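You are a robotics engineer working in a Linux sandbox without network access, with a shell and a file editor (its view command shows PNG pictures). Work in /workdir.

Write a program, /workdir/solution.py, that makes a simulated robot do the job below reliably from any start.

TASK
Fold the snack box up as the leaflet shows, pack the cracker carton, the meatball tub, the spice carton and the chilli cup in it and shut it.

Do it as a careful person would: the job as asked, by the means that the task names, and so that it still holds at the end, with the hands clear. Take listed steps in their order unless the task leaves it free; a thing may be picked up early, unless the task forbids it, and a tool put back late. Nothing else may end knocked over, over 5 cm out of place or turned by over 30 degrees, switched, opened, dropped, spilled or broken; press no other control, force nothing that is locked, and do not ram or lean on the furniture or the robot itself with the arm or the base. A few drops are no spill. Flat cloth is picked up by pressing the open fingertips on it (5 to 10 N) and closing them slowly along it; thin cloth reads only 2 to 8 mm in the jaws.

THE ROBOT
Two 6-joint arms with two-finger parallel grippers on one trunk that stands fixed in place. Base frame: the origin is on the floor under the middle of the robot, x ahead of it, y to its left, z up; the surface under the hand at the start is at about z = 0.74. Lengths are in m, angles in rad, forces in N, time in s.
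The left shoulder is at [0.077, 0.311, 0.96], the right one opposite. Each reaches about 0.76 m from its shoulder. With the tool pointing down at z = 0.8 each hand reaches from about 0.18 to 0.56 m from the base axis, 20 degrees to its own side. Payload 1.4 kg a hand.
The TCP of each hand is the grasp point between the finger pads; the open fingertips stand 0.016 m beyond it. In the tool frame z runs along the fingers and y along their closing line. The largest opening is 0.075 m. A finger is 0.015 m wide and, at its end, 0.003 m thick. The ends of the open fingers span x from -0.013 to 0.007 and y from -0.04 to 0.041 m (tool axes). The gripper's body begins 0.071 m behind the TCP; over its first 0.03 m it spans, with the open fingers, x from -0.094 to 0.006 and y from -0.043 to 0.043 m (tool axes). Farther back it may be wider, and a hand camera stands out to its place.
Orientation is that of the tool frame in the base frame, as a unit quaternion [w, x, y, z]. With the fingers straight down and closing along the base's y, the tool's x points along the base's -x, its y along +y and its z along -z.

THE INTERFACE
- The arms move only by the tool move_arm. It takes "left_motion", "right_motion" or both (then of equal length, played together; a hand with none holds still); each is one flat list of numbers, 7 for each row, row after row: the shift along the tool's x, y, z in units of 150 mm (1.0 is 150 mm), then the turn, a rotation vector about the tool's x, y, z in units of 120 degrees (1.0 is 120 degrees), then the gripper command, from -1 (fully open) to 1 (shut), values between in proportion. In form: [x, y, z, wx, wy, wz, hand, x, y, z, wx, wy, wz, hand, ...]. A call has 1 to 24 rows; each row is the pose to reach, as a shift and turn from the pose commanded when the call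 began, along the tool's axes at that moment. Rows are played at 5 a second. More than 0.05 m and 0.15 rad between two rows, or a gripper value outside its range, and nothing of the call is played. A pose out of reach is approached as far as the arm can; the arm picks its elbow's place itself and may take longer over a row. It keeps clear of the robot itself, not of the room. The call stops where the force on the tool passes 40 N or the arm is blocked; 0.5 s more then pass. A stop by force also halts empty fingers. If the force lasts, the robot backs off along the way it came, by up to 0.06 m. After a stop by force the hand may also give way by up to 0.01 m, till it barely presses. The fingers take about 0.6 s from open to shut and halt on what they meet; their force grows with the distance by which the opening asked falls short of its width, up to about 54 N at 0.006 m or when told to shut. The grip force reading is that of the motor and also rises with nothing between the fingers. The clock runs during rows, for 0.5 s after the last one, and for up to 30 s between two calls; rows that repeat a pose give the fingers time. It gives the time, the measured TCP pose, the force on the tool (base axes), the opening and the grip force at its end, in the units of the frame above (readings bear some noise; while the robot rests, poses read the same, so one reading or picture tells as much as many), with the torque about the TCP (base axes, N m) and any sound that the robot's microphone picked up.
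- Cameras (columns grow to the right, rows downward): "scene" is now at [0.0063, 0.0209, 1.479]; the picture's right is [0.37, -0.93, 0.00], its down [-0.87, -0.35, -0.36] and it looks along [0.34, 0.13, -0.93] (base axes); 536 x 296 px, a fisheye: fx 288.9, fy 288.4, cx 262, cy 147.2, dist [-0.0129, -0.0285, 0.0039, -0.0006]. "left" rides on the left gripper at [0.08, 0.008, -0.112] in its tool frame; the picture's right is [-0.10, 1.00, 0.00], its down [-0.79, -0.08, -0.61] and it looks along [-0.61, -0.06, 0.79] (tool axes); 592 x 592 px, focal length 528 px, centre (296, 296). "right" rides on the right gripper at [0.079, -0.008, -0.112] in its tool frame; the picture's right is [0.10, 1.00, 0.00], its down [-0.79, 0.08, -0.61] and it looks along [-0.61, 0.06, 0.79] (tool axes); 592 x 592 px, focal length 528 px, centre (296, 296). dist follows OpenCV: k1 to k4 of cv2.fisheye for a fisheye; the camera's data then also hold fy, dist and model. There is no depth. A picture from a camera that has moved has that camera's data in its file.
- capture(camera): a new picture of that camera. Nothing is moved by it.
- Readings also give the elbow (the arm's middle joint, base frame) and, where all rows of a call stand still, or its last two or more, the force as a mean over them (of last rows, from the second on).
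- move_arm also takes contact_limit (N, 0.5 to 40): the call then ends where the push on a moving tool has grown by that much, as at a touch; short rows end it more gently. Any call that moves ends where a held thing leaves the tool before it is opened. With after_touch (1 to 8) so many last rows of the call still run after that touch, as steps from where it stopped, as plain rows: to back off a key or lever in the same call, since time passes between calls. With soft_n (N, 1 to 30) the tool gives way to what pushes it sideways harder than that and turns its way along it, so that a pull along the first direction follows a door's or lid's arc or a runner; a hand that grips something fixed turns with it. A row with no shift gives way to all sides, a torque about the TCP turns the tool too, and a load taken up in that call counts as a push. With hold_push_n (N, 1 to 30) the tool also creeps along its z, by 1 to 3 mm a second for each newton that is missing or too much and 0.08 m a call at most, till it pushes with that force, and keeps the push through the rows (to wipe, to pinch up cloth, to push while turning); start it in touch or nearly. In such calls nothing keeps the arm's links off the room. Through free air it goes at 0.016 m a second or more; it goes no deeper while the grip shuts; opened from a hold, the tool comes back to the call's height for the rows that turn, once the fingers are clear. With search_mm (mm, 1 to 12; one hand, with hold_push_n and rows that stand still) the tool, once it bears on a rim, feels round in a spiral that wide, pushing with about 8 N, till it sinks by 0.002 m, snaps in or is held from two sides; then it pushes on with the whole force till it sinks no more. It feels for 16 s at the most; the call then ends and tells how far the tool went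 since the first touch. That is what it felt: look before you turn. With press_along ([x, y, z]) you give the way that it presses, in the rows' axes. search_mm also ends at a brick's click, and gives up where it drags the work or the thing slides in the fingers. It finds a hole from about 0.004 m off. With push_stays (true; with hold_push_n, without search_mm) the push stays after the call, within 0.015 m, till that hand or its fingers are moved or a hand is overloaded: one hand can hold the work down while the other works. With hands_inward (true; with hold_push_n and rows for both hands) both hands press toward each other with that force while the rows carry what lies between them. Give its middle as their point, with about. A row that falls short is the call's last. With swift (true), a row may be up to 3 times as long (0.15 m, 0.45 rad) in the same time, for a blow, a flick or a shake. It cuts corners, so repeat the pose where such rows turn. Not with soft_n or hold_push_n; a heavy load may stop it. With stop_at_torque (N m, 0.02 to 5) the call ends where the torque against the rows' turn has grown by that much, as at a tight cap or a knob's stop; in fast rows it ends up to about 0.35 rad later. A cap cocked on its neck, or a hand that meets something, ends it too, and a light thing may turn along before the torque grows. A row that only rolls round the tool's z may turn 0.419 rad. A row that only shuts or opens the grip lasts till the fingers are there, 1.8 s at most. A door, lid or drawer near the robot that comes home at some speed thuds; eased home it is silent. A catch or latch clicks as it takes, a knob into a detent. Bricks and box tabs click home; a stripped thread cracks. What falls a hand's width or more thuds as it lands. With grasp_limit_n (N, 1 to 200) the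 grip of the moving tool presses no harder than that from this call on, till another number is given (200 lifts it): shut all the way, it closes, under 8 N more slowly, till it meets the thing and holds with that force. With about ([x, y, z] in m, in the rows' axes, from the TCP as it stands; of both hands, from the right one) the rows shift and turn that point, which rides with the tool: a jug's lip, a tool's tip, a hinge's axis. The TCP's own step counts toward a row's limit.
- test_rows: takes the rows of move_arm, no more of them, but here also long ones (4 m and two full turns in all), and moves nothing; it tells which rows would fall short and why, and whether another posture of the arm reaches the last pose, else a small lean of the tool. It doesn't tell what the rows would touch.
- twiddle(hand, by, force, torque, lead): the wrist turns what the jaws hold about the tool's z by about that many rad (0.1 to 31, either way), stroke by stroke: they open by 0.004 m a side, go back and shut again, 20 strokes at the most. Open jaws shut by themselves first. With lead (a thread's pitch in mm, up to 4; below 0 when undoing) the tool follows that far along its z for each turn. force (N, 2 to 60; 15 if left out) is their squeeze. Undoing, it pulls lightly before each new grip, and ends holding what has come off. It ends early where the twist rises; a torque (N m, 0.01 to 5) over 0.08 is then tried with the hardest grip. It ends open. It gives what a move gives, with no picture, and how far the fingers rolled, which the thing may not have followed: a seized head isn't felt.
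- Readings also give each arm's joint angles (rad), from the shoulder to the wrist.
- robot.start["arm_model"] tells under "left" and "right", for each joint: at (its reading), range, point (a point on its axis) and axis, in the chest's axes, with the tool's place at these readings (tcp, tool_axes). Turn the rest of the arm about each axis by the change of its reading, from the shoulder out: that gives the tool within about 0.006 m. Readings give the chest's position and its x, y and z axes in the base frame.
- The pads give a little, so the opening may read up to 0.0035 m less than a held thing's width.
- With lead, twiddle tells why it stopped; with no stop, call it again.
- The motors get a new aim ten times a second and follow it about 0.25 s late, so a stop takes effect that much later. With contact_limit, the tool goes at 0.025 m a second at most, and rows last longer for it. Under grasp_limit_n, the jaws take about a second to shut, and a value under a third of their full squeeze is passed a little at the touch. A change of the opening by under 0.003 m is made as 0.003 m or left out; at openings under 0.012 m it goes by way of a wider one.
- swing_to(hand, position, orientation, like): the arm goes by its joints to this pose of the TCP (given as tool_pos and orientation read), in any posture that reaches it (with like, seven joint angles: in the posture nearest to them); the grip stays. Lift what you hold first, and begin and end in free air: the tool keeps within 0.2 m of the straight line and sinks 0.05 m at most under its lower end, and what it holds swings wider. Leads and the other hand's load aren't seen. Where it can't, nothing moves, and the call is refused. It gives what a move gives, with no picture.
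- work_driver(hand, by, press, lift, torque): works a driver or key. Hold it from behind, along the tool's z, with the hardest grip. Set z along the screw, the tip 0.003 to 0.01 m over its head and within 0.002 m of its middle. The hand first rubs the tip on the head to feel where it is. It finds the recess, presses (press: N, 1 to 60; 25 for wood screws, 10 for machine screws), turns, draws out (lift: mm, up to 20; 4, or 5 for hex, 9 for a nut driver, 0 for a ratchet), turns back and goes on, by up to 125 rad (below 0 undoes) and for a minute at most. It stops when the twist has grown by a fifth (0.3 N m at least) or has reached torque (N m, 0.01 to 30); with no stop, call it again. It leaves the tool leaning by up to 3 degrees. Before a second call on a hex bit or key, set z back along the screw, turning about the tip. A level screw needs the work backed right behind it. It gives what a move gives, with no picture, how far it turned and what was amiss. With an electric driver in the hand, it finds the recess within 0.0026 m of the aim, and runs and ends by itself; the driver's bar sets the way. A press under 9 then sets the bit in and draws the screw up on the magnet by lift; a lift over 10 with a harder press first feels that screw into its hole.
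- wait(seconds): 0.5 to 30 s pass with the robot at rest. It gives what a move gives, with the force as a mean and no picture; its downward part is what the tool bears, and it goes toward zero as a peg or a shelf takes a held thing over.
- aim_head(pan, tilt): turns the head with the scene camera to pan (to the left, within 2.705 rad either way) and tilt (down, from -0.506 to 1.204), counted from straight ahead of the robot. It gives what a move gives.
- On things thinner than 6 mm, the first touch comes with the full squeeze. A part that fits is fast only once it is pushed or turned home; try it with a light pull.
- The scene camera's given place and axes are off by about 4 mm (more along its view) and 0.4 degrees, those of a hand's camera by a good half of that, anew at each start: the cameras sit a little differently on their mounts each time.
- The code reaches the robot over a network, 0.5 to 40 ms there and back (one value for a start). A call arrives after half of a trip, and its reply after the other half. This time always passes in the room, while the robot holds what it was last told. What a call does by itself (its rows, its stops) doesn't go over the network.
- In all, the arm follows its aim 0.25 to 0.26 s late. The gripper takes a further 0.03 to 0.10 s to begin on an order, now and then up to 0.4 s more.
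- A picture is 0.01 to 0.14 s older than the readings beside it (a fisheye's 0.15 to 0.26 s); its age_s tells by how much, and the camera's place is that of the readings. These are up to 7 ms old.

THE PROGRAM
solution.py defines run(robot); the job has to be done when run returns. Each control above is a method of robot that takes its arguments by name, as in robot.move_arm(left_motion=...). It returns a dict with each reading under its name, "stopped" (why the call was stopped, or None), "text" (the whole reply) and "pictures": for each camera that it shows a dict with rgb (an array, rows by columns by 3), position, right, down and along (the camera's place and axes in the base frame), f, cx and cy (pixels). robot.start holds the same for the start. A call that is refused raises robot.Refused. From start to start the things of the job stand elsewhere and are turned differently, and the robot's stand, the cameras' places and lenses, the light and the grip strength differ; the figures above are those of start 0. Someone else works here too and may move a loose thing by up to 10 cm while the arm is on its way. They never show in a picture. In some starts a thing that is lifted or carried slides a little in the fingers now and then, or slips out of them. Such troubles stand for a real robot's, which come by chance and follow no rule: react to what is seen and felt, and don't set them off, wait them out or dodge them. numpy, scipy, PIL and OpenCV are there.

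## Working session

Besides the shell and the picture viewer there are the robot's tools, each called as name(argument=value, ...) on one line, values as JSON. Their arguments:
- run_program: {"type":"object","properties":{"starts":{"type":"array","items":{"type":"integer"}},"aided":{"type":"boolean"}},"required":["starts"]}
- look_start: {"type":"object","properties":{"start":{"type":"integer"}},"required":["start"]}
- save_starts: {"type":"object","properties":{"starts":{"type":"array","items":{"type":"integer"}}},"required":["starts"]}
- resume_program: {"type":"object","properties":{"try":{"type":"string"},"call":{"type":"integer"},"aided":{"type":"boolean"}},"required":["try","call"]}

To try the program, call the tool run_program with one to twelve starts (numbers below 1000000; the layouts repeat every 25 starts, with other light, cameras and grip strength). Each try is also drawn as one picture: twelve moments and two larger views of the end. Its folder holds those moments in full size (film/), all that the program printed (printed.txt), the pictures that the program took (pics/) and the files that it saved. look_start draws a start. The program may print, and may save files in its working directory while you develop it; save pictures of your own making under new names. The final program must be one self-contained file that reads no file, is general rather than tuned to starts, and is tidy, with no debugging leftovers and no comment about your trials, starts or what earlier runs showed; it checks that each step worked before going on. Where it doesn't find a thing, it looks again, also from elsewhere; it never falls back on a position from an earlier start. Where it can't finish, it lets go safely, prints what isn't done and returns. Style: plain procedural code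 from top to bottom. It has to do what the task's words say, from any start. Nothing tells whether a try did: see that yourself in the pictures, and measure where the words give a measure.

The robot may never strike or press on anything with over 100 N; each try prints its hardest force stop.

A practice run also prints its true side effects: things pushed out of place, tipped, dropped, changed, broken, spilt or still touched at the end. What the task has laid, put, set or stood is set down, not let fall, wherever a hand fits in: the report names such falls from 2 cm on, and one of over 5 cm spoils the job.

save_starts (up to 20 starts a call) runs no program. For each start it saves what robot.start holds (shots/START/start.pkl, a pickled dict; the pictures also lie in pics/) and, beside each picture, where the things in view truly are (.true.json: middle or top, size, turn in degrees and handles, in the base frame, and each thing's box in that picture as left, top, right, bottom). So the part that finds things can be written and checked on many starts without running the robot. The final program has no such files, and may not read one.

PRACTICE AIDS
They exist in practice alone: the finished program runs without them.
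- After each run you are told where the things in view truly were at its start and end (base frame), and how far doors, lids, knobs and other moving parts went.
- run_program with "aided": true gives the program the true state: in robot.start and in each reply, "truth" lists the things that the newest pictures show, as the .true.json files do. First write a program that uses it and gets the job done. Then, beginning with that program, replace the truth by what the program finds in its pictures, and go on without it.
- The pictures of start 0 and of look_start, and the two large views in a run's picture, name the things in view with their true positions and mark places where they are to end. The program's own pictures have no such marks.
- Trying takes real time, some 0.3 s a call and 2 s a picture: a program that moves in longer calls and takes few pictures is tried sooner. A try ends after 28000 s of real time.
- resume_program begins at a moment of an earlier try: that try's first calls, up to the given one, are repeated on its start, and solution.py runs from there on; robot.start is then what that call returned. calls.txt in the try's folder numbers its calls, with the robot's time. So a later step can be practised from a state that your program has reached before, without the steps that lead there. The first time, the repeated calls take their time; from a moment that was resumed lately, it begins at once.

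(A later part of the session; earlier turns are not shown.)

View /workdir/runs/139_start168/film.png

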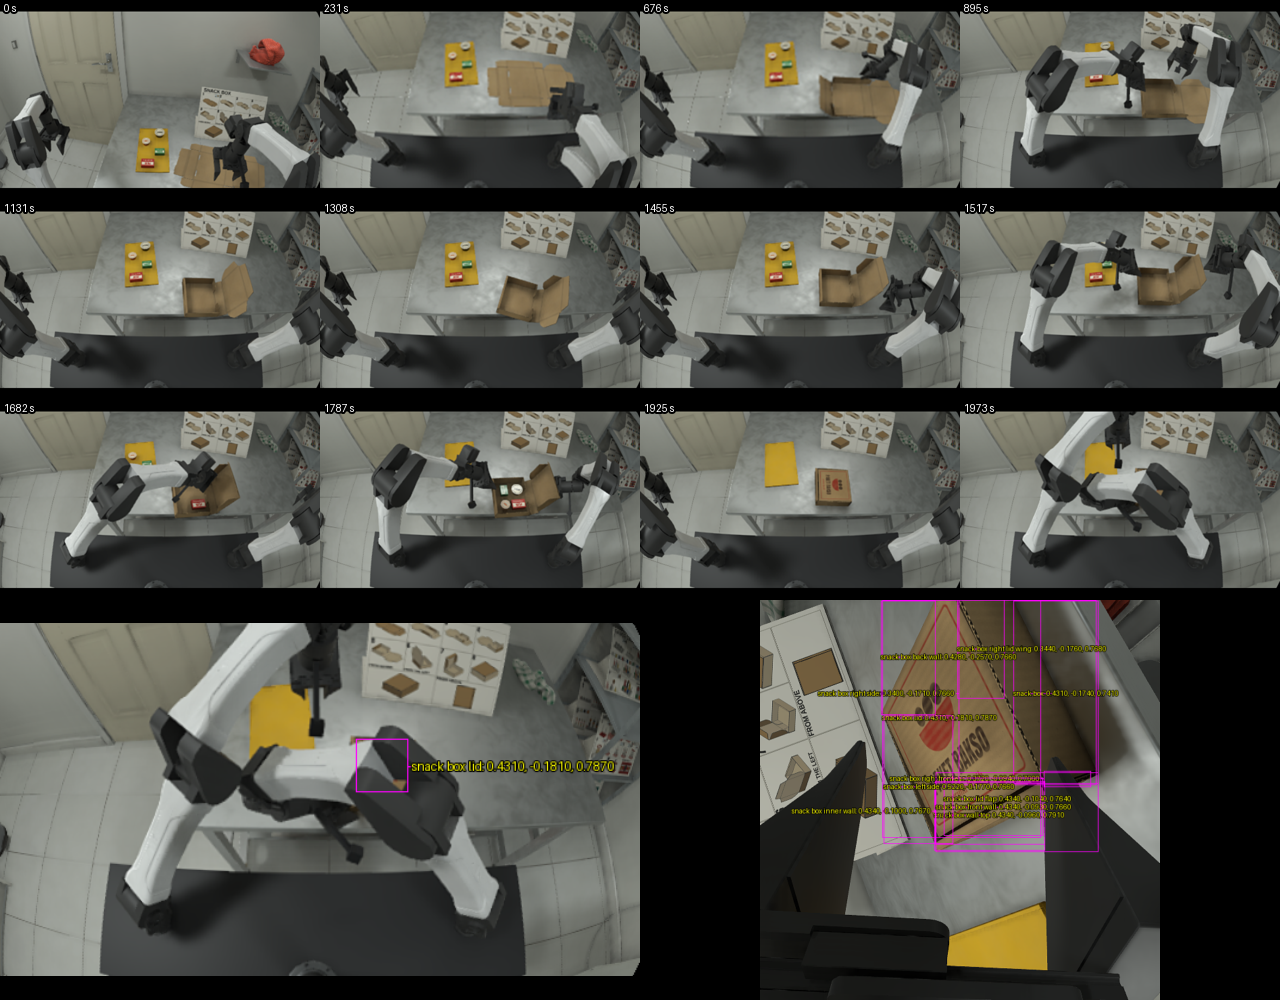

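```bash
cd /workdir && cmp solution.py tmp/sol_139.py && echo same && wc -l solution.py && ls runs | tail -15
```

```text
same
2366 solution.py
138_start18
138_start60
138_start93
139_start124
139_start125
139_start126
139_start127
139_start128
139_start129
139_start131
139_start132
139_start134
139_start147
139_start160
139_start168
```

View /workdir/tmp/sheet139.png

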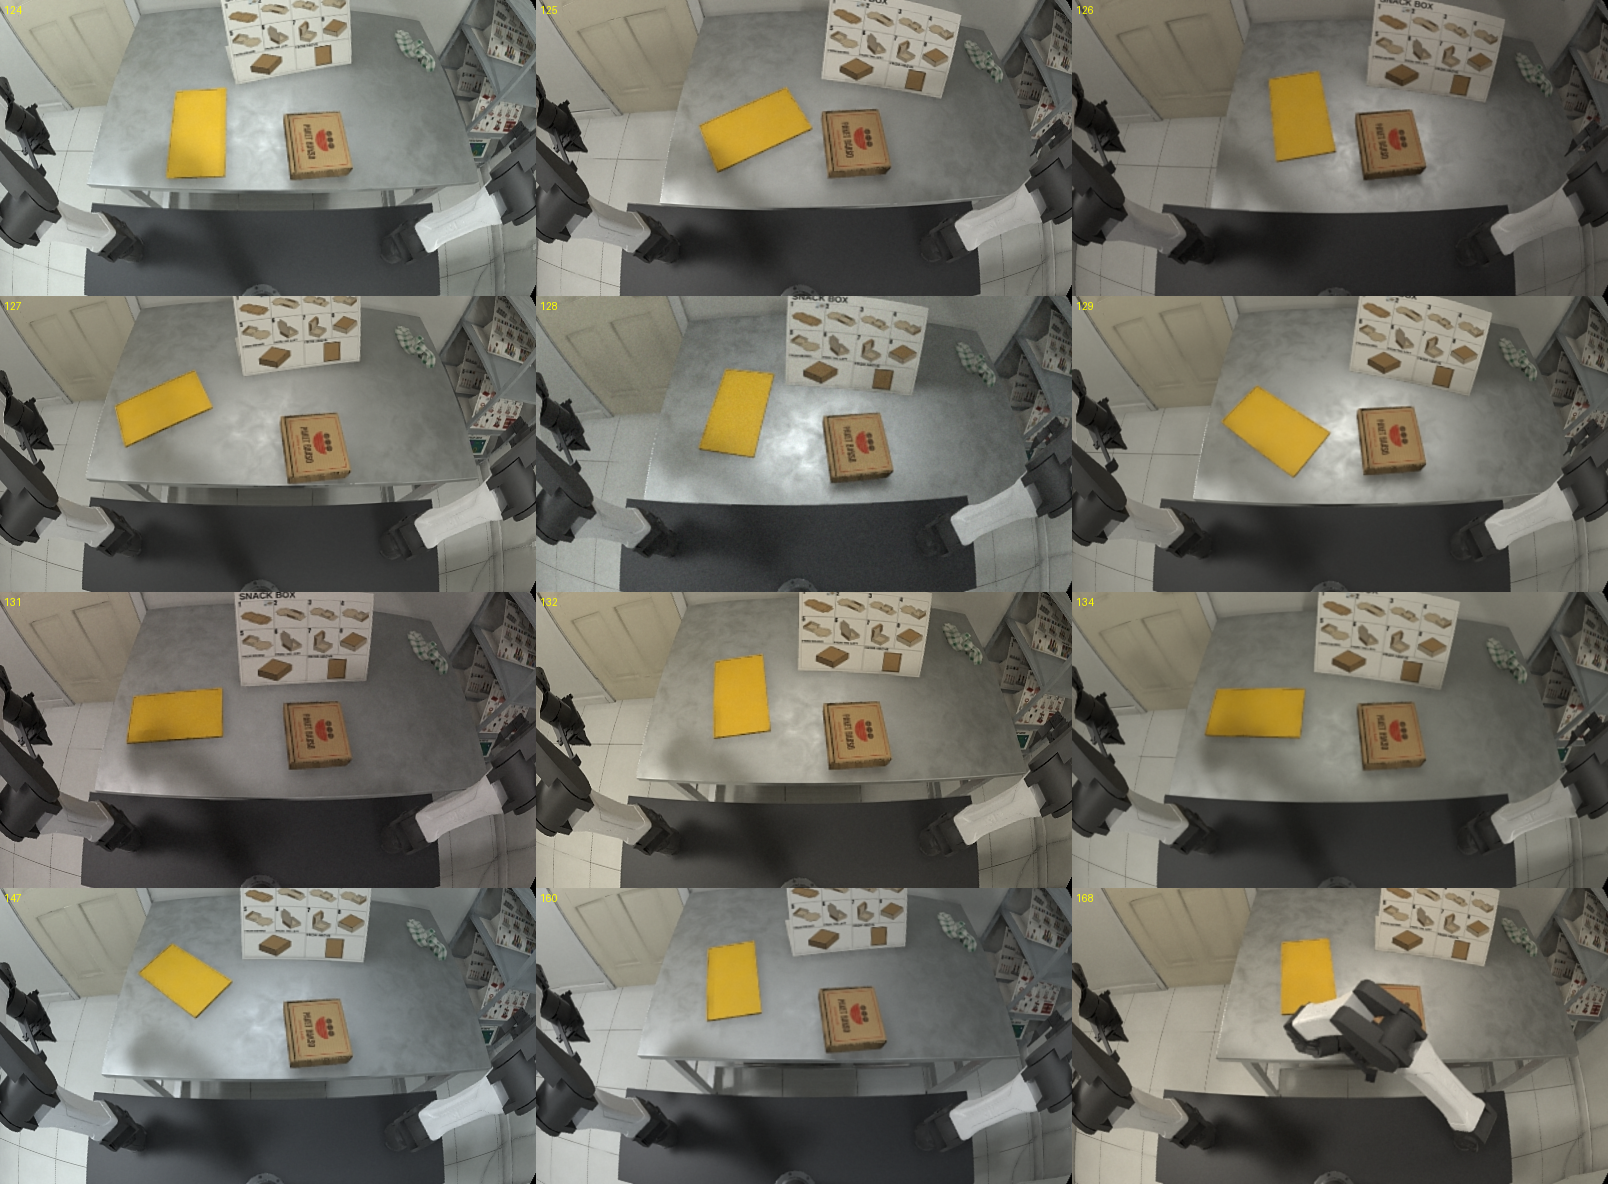

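```bash
cd /workdir && tail -30 runs/139_start168/calls.txt | cut -c1-260; echo; tail -20 runs/139_start168/printed.txt; cat src/c_route.py
```

```text
912 1912.5 s move_arm
913 1912.5 s capture
914 1913.6 s move_arm
915 1915.8 s move_arm
916 1917.9 s move_arm
917 1919.3 s move_arm
918 1920.6 s move_arm
919 1925.2 s move_arm
920 1925.2 s capture
921 1929.1 s move_arm
922 1933.3 s move_arm
923 1933.3 s capture
924 1937.0 s move_arm
925 1937.0 s capture
926 1941.5 s move_arm
927 1948.7 s move_arm
928 1954.1 s move_arm
929 1954.1 s capture
930 1955.3 s move_arm
931 1960.7 s move_arm
932 1962.6 s move_arm
933 1963.4 s swing_to
934 1964.1 s swing_to
935 1965.5 s move_arm
936 1966.8 s move_arm
937 1968.8 s move_arm
938 1969.6 s swing_to
939 1970.3 s swing_to
940 1971.7 s move_arm
941 1973.0 s move_arm

Trying again: the left arm stopped: out of reach
Stopped because the left arm stopped: out of reach - not done: shutting it


# ------------------------------------------------------------------ routes through free air

FINGER_BALLS = vec([0, 11, 6], [0, -5, 7], [-13, -5, 7], [-3, -28, 9], [-30, -28, 9],
                   [-5, -55, 12], [-30, -55, 12], [-58, -55, 12])  # tool x, z and radius
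HAND_BALLS = vec(*[[x, y, -88, 22] for x in (-12, -44, -76) for y in (-48, 0, 48)],
                 [-44, 0, -125, 38], [-44, 0, -165, 42], [40, 0, -115, 14], [82, 0, -115, 24])
BALL_GROUPS = [np.arange(*span) for span in ((0, 8), (8, 16), (16, 27), (27, 29), (29, 32), (31, 37), (35, 38))]
ROOM = 18  # that a route keeps from everything


def arm_balls(hand, q, width, true=False):
    """Middles and radii of balls that fill the fingers, the hand, its camera and the arm."""
    points, _, frames, tcp, axes = links(hand, q)
    if true:
        tcp, axes = true_pose(hand, q)
    x, z, radius = FINGER_BALLS.T
    local = np.vstack([np.c_[x, s * (width / 2 + radius - 4), z, radius] for s in (1, -1)] + [HAND_BALLS])
    forearm = np.linspace(points[3], points[2] + 60 * frames[2][0][:, 2], 5)
    arm = [points[4] + 58 * frames[3][0][:, 2], points[4], *forearm, points[2], points[1]]
    return np.vstack([tcp + local[:, :3] @ axes.T, arm]), np.r_[local[:, 3], [45] * len(arm)]


def card_points(changes=None):
    """Points all over the box, as it stands or with some angles changed, in the base frame."""
    grid = np.mgrid[-140:141:10, -325:187:10].reshape(2, -1).T
    points = []
    for name, (turn, shift) in panel_frames({**S["angles"], **(changes or {})}).items():
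        outline = np.float32(PANELS[name][3])
        rim = np.linspace(outline, np.roll(outline, 1, 0), 16).reshape(-1, 2)
        flat = np.vstack([rim, grid[((grid > outline.min(0)) & (grid < outline.max(0) - 4)).all(1)]])
        points.append(np.c_[flat, np.ones(len(flat))] @ turn.T + shift)
    return from_box(np.vstack(points))


def off_trunk(middles):
    """How far points are from the trunk's plate and the arms' posts."""
    x, y, z = middles.T
    plate = np.linalg.norm(np.maximum(0, [x - 161, abs(y) - 467, 798 - z, z - 859]), axis=0)
    return np.minimum(plate, np.hypot(np.maximum(0, np.hypot(x - 67, abs(y) - 300) - 53), np.maximum(0, z - 978)))


def trunk_room(hand, q, width):
    middles, radii = arm_balls(hand, q, width)
    return (off_trunk(middles) - radii)[:-1].min()


def room_around(hand, width, things=None):
    """A function that tells how far the arm, at some joint angles, stays from everything known."""
    other = OTHER[hand]
    others, sizes = arm_balls(other, joints_for(other, S["aim"][other]), read_width(other))
    things = KDTree(np.vstack([*(things or S["things"].values()), card_points()]))

    def room(q):
        middles, radii = arm_balls(hand, q, width)
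        upper_arm, middles, radii = np.linspace(*middles[-2:], 8), middles[:-1], radii[:-1]
        arms = (np.linalg.norm(middles[:, None] - others, axis=2) - sizes).min(1) - 10
        own = np.linalg.norm(middles[:29, None] - upper_arm, axis=2).min(1) - 45 - radii[:29]
        nearest = np.min([things.query(middles)[0], middles[:, 2] - TABLE, off_trunk(middles), arms], axis=0)
        return min(own.min(), (nearest - radii).min())

    return room


def joint_steps(first, last, size):
    count = 1 + int(np.linalg.norm((last - first) * vec(1.4, 1.4, 1.2, 1, 1, 1)) / size)
    return np.linspace(first, last, count + 1)[1:]


def route(hand, first, last, width):
    """Joint angles by way of which the arm gets from first to last without touching anything, or None."""
    room = room_around(hand, width)
    ends = [(q, room(q) - 2) for q in (first, last)]

    def free(a, b):
        return all(room(q) > min([ROOM] + [near + 25 * np.linalg.norm(q - end) for end, near in ends])
                   for q in joint_steps(a, b, 0.04)[::-1])

    def raised(q, by):
        tcp, axes = links(hand, q)[3:]
        return np.clip(joints_at(hand, tcp + by * unit(Z - axes[:, 2]), axes), JOINT_LOW + 0.1, JOINT_HIGH - 0.1)

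    if free(first, last):
        return [last]
    chance, trees = np.random.default_rng(0), ([[first]], [[last]])
    for attempt in range(600):
        tree, facing_tree = trees[attempt % 2], trees[1 - attempt % 2]
        chain = tree[0] if attempt < 6 else tree[chance.integers(len(tree))]
        q = raised(chain[-1], 50 * (1 + attempt // 2) if attempt < 6 else 30) + (attempt >= 6) * chance.normal(0, 0.22, 6)
        if (q > JOINT_LOW + 0.08).all() and (q < JOINT_HIGH - 0.08).all() and q[2] > 0.5 and free(chain[-1], q):
            tree.append(chain + [q])
            nearest = min(facing_tree, key=lambda c: np.linalg.norm(c[-1] - q))
            if free(q, nearest[-1]):
                return (chain + [q] + nearest[::-1])[::1 - 2 * (attempt % 2)][1:]
    return None


def swing(hand, goal, rest=0):
    """Go round everything to an aim in free air; the grip stays."""
    now, q = S["aim"][hand], joints_for(hand, S["aim"][hand])
    stations = route(hand, q, joints_for(hand, goal), read_width(hand))
    if stations is None:
        raise Trouble("no free way for the " + hand + " hand")
    way = []
    for first, last in zip([q] + stations, stations):
        for q in joint_steps(first, last, 0.14):
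            tcp, axes = true_pose(hand, q)
            way.append(aim(tcp + FINGER_END * axes[:, 2], axes, now["width"], squeeze=now["squeeze"]))
        way.append(way[-1])
    play({hand: way[:-1] + way[-1:] * rest})
```

```bash
cd /workdir && cat src/e_look.py; cat src/k_job.py
```

```text
# ------------------------------------------------------------------ looking

# An arm's errors: 6 joint offsets, 6 joints' flex, its base's shift and turn, its camera's shift and turn.
USUAL_ERRORS = vec(*[0] * 7, 0.0005, 0.002, 0.009, 0.009, 0, *[0] * 12)
ERROR_SPREAD = vec(*[0.02] * 3, *[0.05] * 3, 1e-6, 0.002, 0.003, 0.012, 0.015, 0.01,
                   *[12] * 3, *[0.012] * 3, *[2.5] * 3, *[0.004] * 3)
PARKED = {"left": aim([250, 500, 980], lean(225, 15, -90), OPEN), "right": aim([200, -600, 980], lean(115, 15, -90), OPEN)}


def park():
    for hand in HANDS:
        if np.linalg.norm(S["aim"][hand]["tip"] - PARKED[hand]["tip"]) > 5:
            swing(hand, PARKED[hand])


def outlooks(hand, targets, count, far, steep=0.64):
    """Aims in free air from which the hand's camera sees one of the targets steeply from above."""
    chance, room, goals = np.random.default_rng(S["looks"]), room_around(hand, OPEN), []
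    offset, turn = S["mount"][hand]
    S["looks"] += 1
    for _ in range(4000):
        axes = lean(*chance.uniform([0, 0, 0], [360, 50, 360]))
        sight = axes @ turn @ unit(vec(0, -0.2, 1))
        goal = aim(chance.choice(targets) - chance.uniform(*far) * sight + axes @ (FINGER_END * Z - offset), axes, OPEN)
        if sight[2] < -steep and spare(hand, goal) > 0.2 and room(joints_for(hand, goal)) > 35:
            goals.append(goal)
            if len(goals) == count:
                break
    return goals


def telling_views(hand, goals, knobs, count, haste):
    """Those of the aims whose pictures together tell most about the knobs, in a short round."""
    news, q, known, chosen = [], joints_for(hand, S["aim"][hand]), np.eye(len(knobs)), []
    for goal in goals:
        view = {"camera": hand, "lens": S["lens"][hand], "q": joints_for(hand, goal), "nudge": np.zeros(6)}
        view["clear"] = clear_of_robot(view, (int(2 * view["lens"]["cy"]), int(2 * view["lens"]["cx"])))
        slopes = slopes_of(misfit_of(view, *card_edges(view)[:4]), knobs + own_knobs(view, LEEWAY))[1] / 3
        shared, own = slopes[:-6], slopes[-6:]
        told = shared @ shared.T - shared @ own.T @ np.linalg.solve(own @ own.T + np.eye(6), own @ shared.T)
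        news.append((told, view["q"], goal))
    for _ in range(min(count, len(news))):
        gains = [np.linalg.slogdet(known + told)[1] - haste * np.linalg.norm(place - q) for told, place, _ in news]
        chosen.append(news.pop(np.argmax(gains)))
        known = known + chosen[-1][0]
    while chosen:
        _, q, goal = chosen.pop(np.argmin([np.linalg.norm(place - q) for _, place, _ in chosen]))
        yield goal


def snap_from(hand, goal):
    """A view from this aim, or None where the arm doesn't get there."""
    if read_width(hand) < OPEN - 3:
        set_jaws(hand, OPEN)
    try:
        swing(hand, goal, rest=3)
    except Trouble:
        return None
    return snap(hand)


def support(views, among=None, afresh=True):
    """How many of these rim points the views show where they are expected, and how many they should show."""
    for view in views * afresh:
        match_card(view, 3)
    rims, found = (np.concatenate(part) for part in zip(*[view["support"] for view in views]))
    found = found if among is None else found[among[rims]]
    return int(found.sum()), len(found)


def register(view):
    """Find by how much the camera of this view is off, the box's place being known. Tells whether that worked."""
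    seeming, (place, axes) = search_box(view, S["box"][2] + np.arange(-8, 9, 2), 60)[0], camera_pose(view)
    turn = rot(Z, S["box"][2] - seeming[2])
    moved = turn @ (place - [*seeming[:2], 0]) + [*S["box"][:2], 0]
    view["nudge"][:] = *((moved - place) @ axes), *unspin(axes.T @ turn @ axes)
    adjust([view], [], (20, 14, 8, 5, 3), leeway=(15, 0.05))
    found, expected = support([view])
    return found > max(40, 0.7 * expected)


def calibrate(hand, count):
    """Learn where the hand truly is, and how its joints drag, from views of the flat blank."""
    errors, views, drags = S["errors"][hand], [], []
    knobs = [(errors, i, USUAL_ERRORS[i], ERROR_SPREAD[i]) for i in range(24)]
    for _ in range(3):
        for goal in telling_views(hand, outlooks(hand, card_points(), 70, (200, 330)), knobs, count - len(views), 0):
            view = snap_from(hand, goal)
            if view and register(view):
                views.append(view)
                drags.append((joints_at(hand, *S["sent"][hand]) - view["q"]) * S["sense"][hand])
                adjust(views, knobs, (4,))
        if len(views) >= 0.8 * count:
            adjust(views, knobs, (3, 2))
            S["lag"][hand] = np.clip(np.median(drags, axis=0), 0, 3 * USUAL_LAG)
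            return views
    raise Trouble("the " + hand + " hand's camera does not show the blank well enough")


def agreement(views):
    """How well the views bear the box out; cut edges, which show best, count threefold."""
    found, expected = vec(*support(views)) + 2 * vec(*support(views, RIM_CUT, False))
    return (found - 0.45 * expected) / 3


def place_knobs():
    return [(S["box"], i, S["box"][i], spread) for i, spread in enumerate((15, 15, 8))]


def doubt(name, doubtful):
    if is_locked(name):
        return 0.3
    return 40 if name in doubtful else 1 if abs(S["angles"][name]) < 3 else 4


def angle_knobs(doubtful):
    return [(S["angles"], name, S["angles"][name], doubt(name, doubtful)) for name in CREASES]


def steady(doubtful):
    """The panels that can be trusted to stand as they are thought to."""
    loose = [*doubtful, "back wall"] if S["angles"]["back wall"] > 5 else doubtful
    return [name for name in PANELS if not any(name in family(other) for other in loose) or is_locked(name)]


def place_box(view, folds, others=()):
    """Find the box in the scene picture; it is folded in one of these ways or, less likely, in one of the others."""
    was, covering, results = S["box"], [], []
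    for S["angles"] in others:
        covering.append((search_box(view, was[2] + np.arange(-42, 43, 6), 200)[1], S["angles"]))
    for angles in [*folds, *[angles for _, angles in sorted(covering, key=lambda pair: -pair[0])[:4]]]:
        S["box"], S["angles"] = was, dict(angles)
        S["box"] = search_box(view, was[2] + np.arange(-45, 46, 3), 200)[0]
        view["nudge"][:] = 0
        adjust([view], place_knobs(), (16, 8, 4), steady(["back wall"] * bool(others)))
        if others:
            adjust([view], [(S["angles"], name, S["angles"][name], 8) for name in SHUT], (20, 12, 6), family("back wall"))
        results.append((agreement([view]) + 5 * (len(results) < len(folds)), S["box"], S["angles"]))
    _, S["box"], S["angles"] = max(results, key=lambda result: result[0])


def remember(view):
    """Keep in mind which of the box's edges the scene picture shows."""
    match_card(view, 3)
    rims, found = view["support"]
    S["seen"] = view["nudge"], np.isin(np.arange(len(RIM)), rims[found])


def find_box(folds, others=()):
    park()
    view = snap("scene")
    place_box(view, folds, others)
    remember(view)
    return view


def choose(views, guesses, spread):
    """Take that of the guessed angles with which the box's edges agree best with the views."""
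    usual, worth = dict(S["angles"]), []
    for guess in guesses:
        S["angles"].update(guess)
        worth.append(agreement(views) - 2 * (sum(guess[name] - usual[name] for name in guess) / spread)**2)
    S["angles"].update(guesses[np.argmax(worth)])


def scan(views, name, spread):
    """Try the angles round the supposed one; with the back wall's, also the slopes of the lid."""
    now, reach = S["angles"][name], min(4 * spread, 24 if name in ("back wall", "lid") else 200)
    step, least = {"back wall": 8, "lid": 2}.get(name, 4), -90 if name == "flap" else -10
    angles = np.unique(np.clip(now + np.arange(-reach, reach + 1, step), least, 116))
    if name == "back wall":
        slopes = S["angles"]["lid"] + now + np.arange(-21, 22, 3)
        choose(views, [{name: angle, "lid": slope - angle} for angle in angles for slope in slopes], spread)
    else:
        choose(views, [{name: angle} for angle in angles], spread)


def fit_box(views, doubtful):
    """Fit the box's place and angles to the views. Tells whether they bear the result out."""
    adjust(views, place_knobs(), (20, 12, 6), steady(doubtful))
    for name in CREASES:
        found, expected = support(views, rims_of(family(name) if name in ("front wall", "lid") else [name]))
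        if name in ROLLED:
            if name == "front wall" and not S["seated"] and (set(ROLLED) & set(doubtful) or found < 0.6 * (expected - 4)):
                loose = [(wall, 0) for wall in range(0, 64, 4)] + [(wall, curl) for wall in (45, 52) for curl in range(6, 124, 6)]
                choose(views, [ROLLED] + [{"front wall": wall, **curled(curl)} for wall, curl in loose], 150)
        elif name in doubtful:
            scan(views, name, 40)
        elif found < 0.7 * (expected - 4) and not is_locked(name):
            scan(views, name, 6)
    adjust(views, place_knobs() + angle_knobs(doubtful), (8, 6, 4, 3))
    found, expected = support(views)
    edges = [support(views, rims_of(family(name)) & RIM_CUT, False) for name in set(doubtful) - set(steady(doubtful))]
    return found > max(8, 0.6 * expected) and (is_shut() or all(seen > max(8, 0.48 * wanted) for seen, wanted in edges))


def measure(views, doubtful, hands):
    """Add views from these hands, one after the other, till they show how the box stands. Tells whether they did."""
    targets = [from_box(on_panel(name, [*np.mean(PANELS[name][3], axis=0), 1])) for name in ["base", *doubtful]]
    for hand in hands:
        swaying = [{"lid": S["angles"]["lid"] + by} for by in (-15, 15) if "lid" not in steady(doubtful)]
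        S["things"]["lid"] = np.vstack([card_points(changes) for changes in [{}, *swaying]])
        goals = outlooks(hand, targets, 24, (230, 380))
        more = [snap_from(hand, goal) for goal in telling_views(hand, goals, place_knobs() + angle_knobs(doubtful), 2, 0.7)]
        views += [view for view in more if view]
        park()
        del S["things"]["lid"]
        if any(more) and fit_box(views, doubtful):
            return True
    return False


def lid_folds():
    """The box as it is thought to be, but with back wall and lid in all the ways in which they may stand."""
    return [{**S["angles"], "back wall": wall, "lid": lid} for wall in (0, 25, 48, 70, 87) for lid in (0, 20, 40, 57, 72, 94)
            if lid < 60 or wall > 60]


def look(doubtful=(), before=None):
    """Measure where the box stands and how it is folded; before holds the angles that it had before the last step."""
    folds = [S["angles"]] + [before] * bool(doubtful)
    if is_rolled() and "inner wall" in doubtful:
        folds.append({**S["angles"], "front wall": 50, **curled(100)})
    others = lid_folds() * ("lid" not in steady(doubtful))
    for hands in (("right", "left"), ("left", "right", "left"), ("right", "left", "right", "left")):
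        view = find_box(folds, others)
        if not S["calibrated"] or measure([view], doubtful, hands):
            remember(view)
            return
    raise Trouble("the pictures do not show how the box stands")


# ------------------------------------------------------------------ the job

# For each stage of the work: between which places (x, y, yaw) the box is to stand, and how far it then reaches toward the board.
STATIONS = {"near side": ((385, -255, -5), (410, -215, 5), 225), "far side": ((360, -255, -5), (400, -215, 5), 225),
            "roll": ((355, -215, -5), (390, -185, 5), 118), "back": ((355, -235, -5), (390, -195, 5), 105),
            "far wing": ((363, -215, -23), (387, -185, -13), 105), "near wing": ((413, -205, -8), (437, -175, 2), 105),
            "packing": ((360, -175, -3), (385, -145, 10), 97), "shutting": ((345, -205, -8), (415, -130, 14), 85)}


def station(stage):
    """The limits of the box's place at a stage of the work: in the hands' reach, on the table, clear of board and leaflet."""
    low, high = np.array(STATIONS[stage][:2], float)
    high[1] = min(high[1], S["board"][:, 1].min() - STATIONS[stage][2])
    low[1] = min(low[1], high[1] - 25)
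    if stage == "near side":
        low[0] = max(low[0], S["edge"] + 162)
        high[0] = low[0] + 28
    high[0] = np.clip(S["things"]["leaflet"][:, 0].min() - 160, low[0] + 16, high[0])
    return low, high


def free_hands():
    """Let go with both hands, last with the one that holds the box down."""
    for hand in sorted(HANDS, key=lambda hand: -S["aim"][hand]["force"][2]):
        try:
            let_go(hand)
        except Trouble as trouble:
            print("While letting go:", trouble)


def attempt(panels, step, *arguments):
    """Do a step that moves the box or these panels, free the hands if it goes wrong, and see what came of it."""
    before = dict(S["angles"])
    try:
        step(*arguments)
    except Trouble as trouble:
        print("Trying again:", trouble)
        free_hands()
    look([name for name in CREASES if name in panels or abs(S["angles"][name] - before[name]) > 10], before)


def bring_to(stage):
    """Move the box till it stands where this stage wants it; each try allows for what the last one missed."""
    low, high = station(stage)
    target = middle = (low + high) / 2
    if 10 < S["angles"]["near side"] < 60:  # it makes a poor handle now, and can be raised farther out as well
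        high += (25, 0, 8)
    for tries in range(7):
        leeway = max(4 * (stage == S["stage"]), tries) * vec(3, 3, 1)
        if (S["box"] > low - leeway).all() and (S["box"] < high + leeway).all():
            S["stage"] = stage
            return
        attempt([], shift_box, target)
        miss = target - S["box"]
        target = middle + 0.7 * miss * (abs(miss) < (25, 25, 8)).all()
    raise Trouble("the box could not be moved to where it can be worked on")


def fold(panel, least, stage, step, *arguments):
    """Repeat a step till the panel stands at the least angle."""
    for _ in range(6):
        if S["angles"][panel] < least:
            if stage:
                bring_to(stage)
            attempt([panel], step, *arguments)
    if S["angles"][panel] < least:
        raise Trouble("the " + panel + " does not stay folded")


def learn_hands(count):
    """Calibrate both hands on the flat blank, and once more if the blank was moved meanwhile."""
    for _ in range(4):
        find_box([S["angles"]])
        was, errors = S["box"], {camera: known.copy() for camera, known in S["errors"].items()}
        try:
            for hand in HANDS:
                calibrate(hand, count)
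                park()
            find_box([S["angles"]])
            if (abs(S["box"] - was) < (2.5, 2.5, 1)).all():
                S["calibrated"] = True
                return
        except Trouble as trouble:
            print("Trying again:", trouble)
        S["errors"] = errors
    raise Trouble("the hands' cameras could not be calibrated")


def get_ready():
    survey()
    learn_hands(6)
    bring_to("near side")
    learn_hands(11)


def fold_wings(least):
    for end in ENDS:
        fold(end + " wing", 42, end + " wing", turn_wing, end)
        fold(end + " wing", least, end + " wing", flatten_wing, end)


def fold_sides(slack=0):
    for end in ("near", "far"):
        fold(end + " side", 13, end + " side", lift_side, end)
        fold(end + " side", 70 - slack, end + " side", raise_side, end)
    for end in ENDS:
        fold(end + " front ear", 68 - slack, "far side", turn_front_ear, end)


def fold_up():
    """The leaflet's steps, in its order, up to the open box."""
    fold_sides()
    for _ in range(8):
        if not is_rolled():
            fold_sides(15)
        if S["angles"]["front wall"] < 30:
            bring_to("far side")
            attempt(["front wall"], raise_front_wall)
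        elif not (is_rolled() and S["seated"]):
            bring_to("roll")
            attempt(ROLLED, reseat_tabs if is_rolled() else roll_front_wall)
    if not is_rolled():
        raise Trouble("the front wall does not stay rolled")
    S["angles"].update({end + panel: 90 for end in ENDS for panel in (" side", " front ear")})
    for end in ENDS:
        fold(end + " back ear", 60, "back", turn_back_ear, end)
        fold(end + " back ear", 84, "back", flatten_back_ear, end)
    fold("back wall", 15, "back", raise_back_wall)
    fold("lid", 28, "back", raise_lid)
    fold_wings(87)
    fold("flap", 45, "near wing", turn_flap)


def pack(name):
    """Bring a good into the box, unless it is seen there already; one that may have fallen in is set down anew."""
    troubled = False
    for tries in range(9):
        try:
            if troubled or not locate(name):
                if not seek(name):
                    break
                if not locate(name):
                    continue
            if is_packed(name) and (tries > 4 or not troubled):
                return
            if tries < 8:
                transfer(name)
            troubled = False
        except Trouble as trouble:
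            print("Trying again:", trouble)
            troubled = True
            free_hands()
            look()
            bring_to("packing")
    raise Trouble("the " + name + " is not seen in the box")


def pack_goods():
    """Pack the goods one by one, then see that they all still stand as they should."""
    bring_to("packing")
    find_goods()
    for name in [*GOODS, *GOODS]:
        pack(name)
    park()


def shut_box():
    """Shut the lid, bring a box that juts out wholly onto the table, and see that the lid is down and stays so."""
    for _ in range(5):
        if S["angles"]["back wall"] < 65:
            fold_wings(84)
            bring_to("shutting")
        fold("flap", 40, None, turn_flap)
        S["home"] = False
        attempt(SHUT, press_lid if is_shut() else shut_lid)
        for _ in range(2):
            if S["home"] and is_shut() and S["box"][0] < S["edge"] + 105:
                attempt(SHUT, push_onto_table)
        if S["home"] and is_shut() and lid_covers_goods():
            return
    raise Trouble("the lid does not stay shut")


def run(robot):
    """Do the job stage by stage; where that can't be done, let go and tell what is left."""
    to_do = {"finding the box": get_ready, "folding it up": fold_up, "packing the goods": pack_goods, "shutting it": shut_box}
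    try:
        begin(robot)
        for stage in list(to_do):
            to_do[stage]()
            del to_do[stage]
        print("The box is folded, packed and shut.")
        park()
    except Exception as trouble:
        free_hands()
        print("Stopped because", trouble, "- not done:", ", ".join(to_do) or "parking the arms")
```

```bash
cd /workdir && cat src/a_arm.py; ls src; ls runs/139_start168
```

```text
"""Fold the snack box as its leaflet shows, pack the four goods in it and shut it.

Lengths are in mm, angles in degrees (joint angles in rad), forces in N.
The box frame has its origin under the middle of the box's base, y toward the front wall and z up.
"""
import re

import cv2
import numpy as np
from scipy.ndimage import binary_fill_holes
from scipy.spatial import KDTree
from scipy.spatial.transform import Rotation

HANDS = ("left", "right")
OTHER = {"left": "right", "right": "left"}

# All that is known so far, filled in as the job goes on:
#   robot, reply, clicks        the robot, its last readings and how many clicks it has heard
#   aim, sent, sense, lag       for each arm: where it is to be, its command, which way each joint last went and its drag
#   errors, mount, lens         for each camera: how far it and its arm are off, its seat on the hand and its lens
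#   box, angles, seen           the box's place (x, y, yaw), its creases' angles and the edges that the head saw of it
#   edge, board, things, goods  the table's edge, the board's outline, points to keep clear of and the goods' places
#   missed                      the handles by which the box has just failed to be moved
#   calibrated, looks, stage, seated, home   how far the work has got
S = {}


class Trouble(Exception):
    """A step that could not be done."""


# ------------------------------------------------------------------ frames

X, Y, Z = np.eye(3)


def vec(*values):
    return np.array(values, float)


def unit(v):
    return v / np.maximum(np.linalg.norm(v, axis=-1, keepdims=True), 1e-9)


def spin(rotvec):
    return cv2.Rodrigues(np.array(rotvec, float))[0]


def unspin(matrix):
    return Rotation.from_matrix(matrix).as_rotvec()


def rot(axis, degrees):
    return spin(np.radians(degrees) * np.asarray(axis, float))


def heading(degrees):
    return vec(np.cos(np.radians(degrees)), np.sin(np.radians(degrees)), 0)


def bearing(v):
    return np.degrees(np.arctan2(v[1], v[0]))


def wrap(degrees, period=360):
    return (degrees + period / 2) % period - period / 2


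# ------------------------------------------------------------------ arm model

SIDE = {"left": 1, "right": -1}
JOINT_LOW = vec(-2.57, -1.52, 0.35, -1.52, 0.05, -2.04)
JOINT_HIGH = vec(3.0, 2.04, 3.04, 1.52, 3.09, 2.04)
JOINT_POINTS = vec([60, 0, -40.9], [80, 0, 0], [80, 0, 264], [325, 0, 324], [399, 0, 324], [434.4, 0, 324])
LINK_MASS = vec(0, 1.47, 0.98, 0.47, 0.40, 0.6)
LINK_MIDDLE = vec([60, 0, 0], [80, 0, 130], [200, 0, 320], [380, 0, 375], [400, 0, 324], [480, 0, 315])
STIFFNESS = vec(80, 80, 80, 10, 10, 10)  # N m per rad
USUAL_LAG = np.radians([0.2, 0.65, 0.45, 0.45, 0.45, 0.4])  # by which friction holds a joint back
MOST_SHIFT = 84  # with its command much farther off than this, the arm counts as blocked
DOWN = np.diag([-1.0, 1, -1])
FINGER_END = 16  # beyond the TCP
OPEN = 75


def shoulder(hand):
    return vec(60, 300 * SIDE[hand], 960)


def links(hand, q):
    """Joint points, joint axes, link frames, TCP and tool axes at these joint angles."""
    s = SIDE[hand]
    turn, shift = np.eye(3), vec(0, 300 * s, 960)
    points, axes, frames = [], [], []
    for point, axis, angle in zip(JOINT_POINTS, (-s * Z, Y, Y, Y, s * Z, -s * X), q - vec(0, 0, 1, 0, 1, 0) * np.pi / 2):
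        points.append(turn @ point + shift)
        axes.append(turn @ axis)
        turn = turn @ spin(axis * angle)
        shift = points[-1] - turn @ point
        frames.append((turn, shift))
    return np.array(points), np.array(axes), frames, turn @ vec(565.4, 0, 280) + shift, turn @ rot(Y, 90)


def joints_at(hand, tcp, axes):
    """Joint angles for a tool pose; the elbow comes out straight where the pose is too far away."""
    s = SIDE[hand]
    wrist = tcp - axes @ vec(44, 0, 166.4) - shoulder(hand)
    yaw = np.arctan2(wrist[1], wrist[0])
    local = spin(-yaw * Z) @ axes
    sway = np.arcsin(np.clip(local[1, 2], -1, 1))
    pitch = (np.arctan2(-local[2, 2], local[0, 2]) + np.pi / 2) % (2 * np.pi) - np.pi / 2
    out, up = np.hypot(*wrist[:2]) - 20 - 74 * np.cos(pitch), wrist[2] + 74 * np.sin(pitch)
    far, upper, fore = np.hypot(out, up), 264, np.hypot(245, 60)
    elbow = np.pi - np.arccos(np.clip((upper**2 + fore**2 - far**2) / (2 * upper * fore), -1, 1)) + np.arctan2(60, 245)
    lift = np.arctan2(out, up) - np.arccos(np.clip((upper**2 + far**2 - fore**2) / (2 * upper * far), -1, 1))
    rest = (spin(pitch * Y) @ spin(sway * Z)).T @ local
    roll = np.arctan2(rest[2, 1], rest[1, 1])
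    return vec(-s * yaw, lift, elbow, pitch - lift - elbow + np.pi / 2, np.pi / 2 + s * sway, -s * roll)


def weight_torques(hand, q):
    points, axes, frames, _, _ = links(hand, q)
    middles = np.array([turn @ middle + shift for (turn, shift), middle in zip(frames, LINK_MIDDLE)])
    return vec(*[axes[j] @ np.cross(LINK_MASS[j:] @ (middles[j:] - points[j]), -0.00981 * Z) for j in range(6)])


def true_pose(hand, q, errors=None):
    """Where the tool truly is. errors: joint offsets, joint flex, the base's shift and turn."""
    e = S["errors"][hand] if errors is None else errors
    tcp, axes = links(hand, q + e[0:6] + e[6:12] * weight_torques(hand, q))[3:]
    tilt = spin(e[15:18])
    return shoulder(hand) + tilt @ (tcp - shoulder(hand)) + e[12:15], tilt @ axes


def true_joints(hand, tcp, axes):
    """The joint readings at which the tool truly has this pose."""
    e = S["errors"][hand]
    back = spin(-e[15:18])
    q = joints_at(hand, shoulder(hand) + back @ (tcp - e[12:15] - shoulder(hand)), back @ axes) - e[0:6]
    return q - e[6:12] * weight_torques(hand, q)


# ------------------------------------------------------------------ moving
#
# An aim tells where a fingertip is to be: the middle between the fingertips (finger 0), or the
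# inner edge of the one on the tool's +y or -y side (finger 1 or -1), and with what force it pushes.
# The jaws are told to shut by squeeze beyond the width that they are expected to have.


def aim(tip, axes, width=0, finger=0, force=(0, 0, 0), squeeze=0):
    return {"tip": vec(*tip), "axes": axes, "width": width, "finger": finger, "force": vec(*force), "squeeze": squeeze}


def tip_offset(width, finger):
    return vec(0, finger * width / 2, FINGER_END)


def tcp_of(goal):
    return goal["tip"] - goal["axes"] @ tip_offset(goal["width"], goal["finger"])


def joints_for(hand, goal):
    return true_joints(hand, tcp_of(goal), goal["axes"])


def spare(hand, goal):
    """How far (rad) the arm stays from its limits at this aim."""
    q = joints_for(hand, goal)
    return min((q - JOINT_LOW).min(), (JOINT_HIGH - q).min(), (q[2] - JOINT_LOW[2]) / 2)


def read_pose(hand):
    w, *xyz = S["reply"][hand + "_orientation"]
    return 1000 * vec(*S["reply"][hand + "_tool_pos"]), Rotation.from_quat([*xyz, w]).as_matrix()


def read_joints(hand):
    return joints_at(hand, *read_pose(hand))


def read_width(hand):
    return 1000 * S["reply"][hand + "_gripper_width"]


def read_tip(hand, finger=0):
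    tcp, axes = true_pose(hand, read_joints(hand))
    return tcp + axes @ tip_offset(read_width(hand), finger)


def leverage(hand, q, width, finger):
    """Joint torques per newton at the fingertip."""
    points, axes, _, tcp, tool = links(hand, q)
    return np.cross(axes, tcp + tool @ tip_offset(width, finger) - points) / 1000


def read_push(hand, finger=0):
    """The force that the fingertip exerts, from how far the soft joints trail their command."""
    q, trust = read_joints(hand), vec(1, 0.7, 1, 8, 8, 8)
    torques = STIFFNESS * (joints_at(hand, *S["sent"][hand]) - S["sense"][hand] * S["lag"][hand] - q)
    return np.linalg.lstsq(leverage(hand, q, read_width(hand), finger) * trust[:, None], torques * trust, rcond=None)[0]


def call(name, **arguments):
    """Use one of the robot's controls and keep its readings."""
    try:
        reply = getattr(S["robot"], name)(**arguments)
    except S["robot"].Refused as refusal:
        raise Trouble(name + " was refused: " + str(refusal)) from refusal
    if "left_tool_pos" in reply:
        S["reply"] = reply
        S["clicks"] += "".join(re.findall(r"heard:.*", reply["text"])).count("click")
    return reply


def adopt(hand, width):
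    """Make the pose at which the arm stands its command."""
    S["sent"][hand], S["sense"][hand] = read_pose(hand), np.zeros(6)
    tcp, axes = true_pose(hand, read_joints(hand))
    S["aim"][hand] = aim(tcp + FINGER_END * axes[:, 2], axes, width)
    try:
        call("swing_to", hand=hand, position=S["reply"][hand + "_tool_pos"], orientation=S["reply"][hand + "_orientation"])
    except Trouble:
        pass


def steps(start, goals, step, turn):
    """The aims from start through the goals, at most step and turn apart."""
    way = []
    for goal in goals:
        first = tcp_of(start) + start["axes"] @ tip_offset(start["width"], goal["finger"])
        about = unspin(start["axes"].T @ goal["axes"])
        far = max(np.linalg.norm(goal["tip"] - first), np.linalg.norm(tcp_of(goal) - tcp_of(start)))
        pushed = np.linalg.norm(goal["force"] - start["force"])
        count = int(np.ceil(max(far / step, np.degrees(np.linalg.norm(about)) / turn, pushed / 5, 0.01) - 1e-3))
        for t in np.arange(1, count + 1) / count:
            way.append(aim(first + t * (goal["tip"] - first), start["axes"] @ spin(t * about),
                           start["width"] + t * (goal["width"] - start["width"]), goal["finger"],
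                           start["force"] + t * (goal["force"] - start["force"]), goal["squeeze"]))
        start = goal
    return way


def nearest_joints(hand, goal):
    """Joint angles for an aim; a stretched arm points at it, and a wrist at its end gives up lean rather than place."""
    q = joints_for(hand, goal)
    q += max(0, JOINT_LOW[2] - q[2]) * vec(0, -0.5, 1, -0.5, 0, 0)
    while ((q < JOINT_LOW) | (q > JOINT_HIGH))[3:].any():
        q[3:] += np.clip(np.clip(q, JOINT_LOW + 1e-3, JOINT_HIGH - 1e-3) - q, -0.03, 0.03)[3:]
        tcp, axes = true_pose(hand, q)
        miss = goal["tip"] - tcp - axes @ tip_offset(goal["width"], goal["finger"])
        q[:3] += np.linalg.lstsq(1000 * leverage(hand, q, goal["width"], goal["finger"])[:3].T, miss, rcond=0.1)[0]
    return q


def commands(hand, way):
    """Tool poses to command along the way, led on by what friction and the wanted force take from the joints."""
    poses, before = [], read_joints(hand)
    most = MOST_SHIFT - np.clip(np.linalg.norm(true_pose(hand, before)[0] - tcp_of(S["aim"][hand])) - 5, 0, 30)
    for goal in way:
        q = nearest_joints(hand, goal)
        S["sense"][hand] = np.clip(S["sense"][hand] + (q - before) / vec(1, 1, 1, 2, 2, 2) / 0.0006, -1, 1)
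        load = leverage(hand, q, goal["width"], goal["finger"]) @ goal["force"] / STIFFNESS
        load /= max(1, np.linalg.norm(links(hand, q + load)[3] - links(hand, q)[3]) / most)
        while abs(load).max() > 0.005 and trunk_room(hand, q + load, goal["width"]) < 12:
            load *= 0.9
        poses.append(links(hand, np.clip(q + S["sense"][hand] * S["lag"][hand] + load, JOINT_LOW, JOINT_HIGH))[3:])
        before = q
    return poses


def play(ways, persist=3, **options):
    """Take one or both hands along ways of equal length; up to persist times they go on after a slip in the jaws."""
    poses = {hand: [S["sent"][hand]] + commands(hand, way) for hand, way in ways.items()}
    rows, places = [], []
    for i in range(len(next(iter(ways.values())))):
        legs = {hand: (p[i + 1][0] - p[i][0], unspin(p[i][1].T @ p[i + 1][1])) for hand, p in poses.items()}
        count = 1 + int(max(max(np.linalg.norm(shift) / 48, np.linalg.norm(about) / 0.145) for shift, about in legs.values()))
        for t in np.arange(1, count + 1) / count:
            places.append(i)
            rows.append({hand: (poses[hand][i][0] + t * shift, poses[hand][i][1] @ spin(t * about), ways[hand][i])
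                         for hand, (shift, about) in legs.items()})
    for first in range(0, len(rows), 24):
        motions = {hand + "_motion": [] for hand in ways}
        for row in rows[first:first + 24]:
            for hand, (tcp, axes, goal) in row.items():
                origin, frame = S["sent"][hand]
                grip = np.clip(1 - 2 * (goal["width"] - goal["squeeze"]) / OPEN, -1, 1)
                shift, turn = (tcp - origin) @ frame / 150, np.degrees(unspin(frame.T @ axes)) / 120
                motions[hand + "_motion"] += vec(*shift, *turn, grip).tolist()
        reply = call("move_arm", **motions, **options)
        stopped = reply["stopped"] or ("out of reach" if "out of reach" in reply["text"] else None)
        if stopped:
            where = re.search(r"stopped in row (\d+)", reply["text"])
            last = first + (int(where[1]) if where else len(rows[first:first + 24])) - 1
            recover({hand: goal for hand, (_, _, goal) in rows[min(last, len(rows) - 1)].items()})
            if persist and "left the tool" in reply["text"]:
                return play({hand: way[places[min(last, len(rows) - 1)]:] for hand, way in ways.items()}, persist - 1, **options)
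            raise Trouble("the " + " or ".join(ways) + " arm stopped: " + stopped)
        for hand, (tcp, axes, goal) in row.items():
            S["sent"][hand], S["aim"][hand] = (tcp, axes), goal


def recover(reached):
    """A stop takes the load off both hands; the one that had no part in it bears on again."""
    bearing_on = {hand: [goal] for hand, goal in S["aim"].items() if hand not in reached and goal["force"].any()}
    for hand in HANDS:
        goal = reached.get(hand, S["aim"][hand])
        adopt(hand, goal["width"] - goal["squeeze"])
    if bearing_on:
        play(bearing_on)


def move(hand, goals, step=25, turn=5.5, rest=0, **options):
    way = steps(S["aim"][hand], goals, step, turn)
    play({hand: way + way[-1:] * rest}, **options)


def set_jaws(hand, width):
    move(hand, [dict(S["aim"][hand], width=width, squeeze=0)], rest=2)


def backed(goal, by, **changes):
    """The aim drawn back along the fingers."""
    return dict(goal, tip=goal["tip"] - by * goal["axes"][:, 2], **changes)


def across(v, goal):
    """What is left of v beside the direction in which the aim pushes."""
    return v - unit(goal["force"]) * (v @ unit(goal["force"]))


def work(ways, firm=6, close=2):
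    """Take the soft arms along their ways against what they meet, step by step.

    Each hand pushes as its aim says and, across that, with up to firm more to keep to its way.
    """
    for left in range(len(next(iter(ways.values()))), 0, -1):
        goals = {hand: way[-left] for hand, way in ways.items()}
        for _ in range(4):
            extra = {hand: across(read_push(hand, goal["finger"]), goal) for hand, goal in goals.items()}
            play({hand: [dict(goal, force=goal["force"] + unit(extra[hand]) * min(firm, np.linalg.norm(extra[hand])))]
                  for hand, goal in goals.items()})
            miss = max(np.linalg.norm(across(read_tip(hand, goal["finger"]) - goal["tip"], goal)) for hand, goal in goals.items())
            if miss < (close if left == 1 else 6):
                break
        S["aim"].update(goals)
        if miss > 14:
            raise Trouble("something is in the " + " or ".join(ways) + " hand's way")


def braced(hand, way):
    """Ways for both hands; the other one stays where it holds the box and takes up half of this one's level push."""
    holding = S["aim"][OTHER[hand]]
    own = holding.get("own force", holding["force"])
    return {hand: way, OTHER[hand]: [{**holding, "own force": own, "force": own - goal["force"] * [0.5, 0.5, 0]} for goal in way]}


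def shove(hand, goals, most, close=4):
    """Push along each aim's force, harder and harder till the fingertip gets there."""
    need = np.linalg.norm(goals[0]["force"])
    for goal in goals:
        along = unit(goal["force"])
        for _ in range(4):
            play(braced(hand, [dict(goal, force=need * along)]))
            miss = (goal["tip"] - read_tip(hand, goal["finger"])) @ along
            need = np.clip(need + 0.2 * miss, 0.01, most)
            if miss < close:
                break
        if miss > 14:
            raise Trouble("what the " + hand + " hand pushes does not give way")


def lean(toward, by, roll=0):
    """Tool axes with the gripper's body leant toward a bearing; at roll 0 the +y finger is on that side."""
    return rot(Z, toward) @ rot(Y, by) @ rot(Z, roll - 90) @ DOWN


def begin(robot):
    """Note how the cameras sit on the hands and take the arms over as they stand."""
    S.update(robot=robot, reply=robot.start, clicks=0, sent={}, aim={}, mount={}, lens={}, things={}, goods={}, missed=[])
    S.update(calibrated=False, looks=0, stage=None, seated=False, home=False)
    S["errors"] = {"left": USUAL_ERRORS.copy(), "right": USUAL_ERRORS.copy(), "scene": np.zeros(24)}
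    for hand in HANDS:
        (place, axes), (tcp, tool) = picture_pose(robot.start["pictures"][hand]), read_pose(hand)
        S["mount"][hand] = (place - tcp) @ tool, tool.T @ axes
        S["lens"][hand] = {key: robot.start["pictures"][hand][key] for key in ("f", "cx", "cy")}
    S["lag"] = {hand: USUAL_LAG.copy() for hand in HANDS}
    S["sense"] = {hand: np.zeros(6) for hand in HANDS}
    for hand in HANDS:
        adopt(hand, OPEN)
a_arm.py
b_box.py
c_route.py
d_see.py
e_look.py
f_survey.py
g_hold.py
h_fold.py
i_pack.py
j_shut.py
k_job.py
calls.txt
film
film.png
pics
printed.txt
solution.py
```

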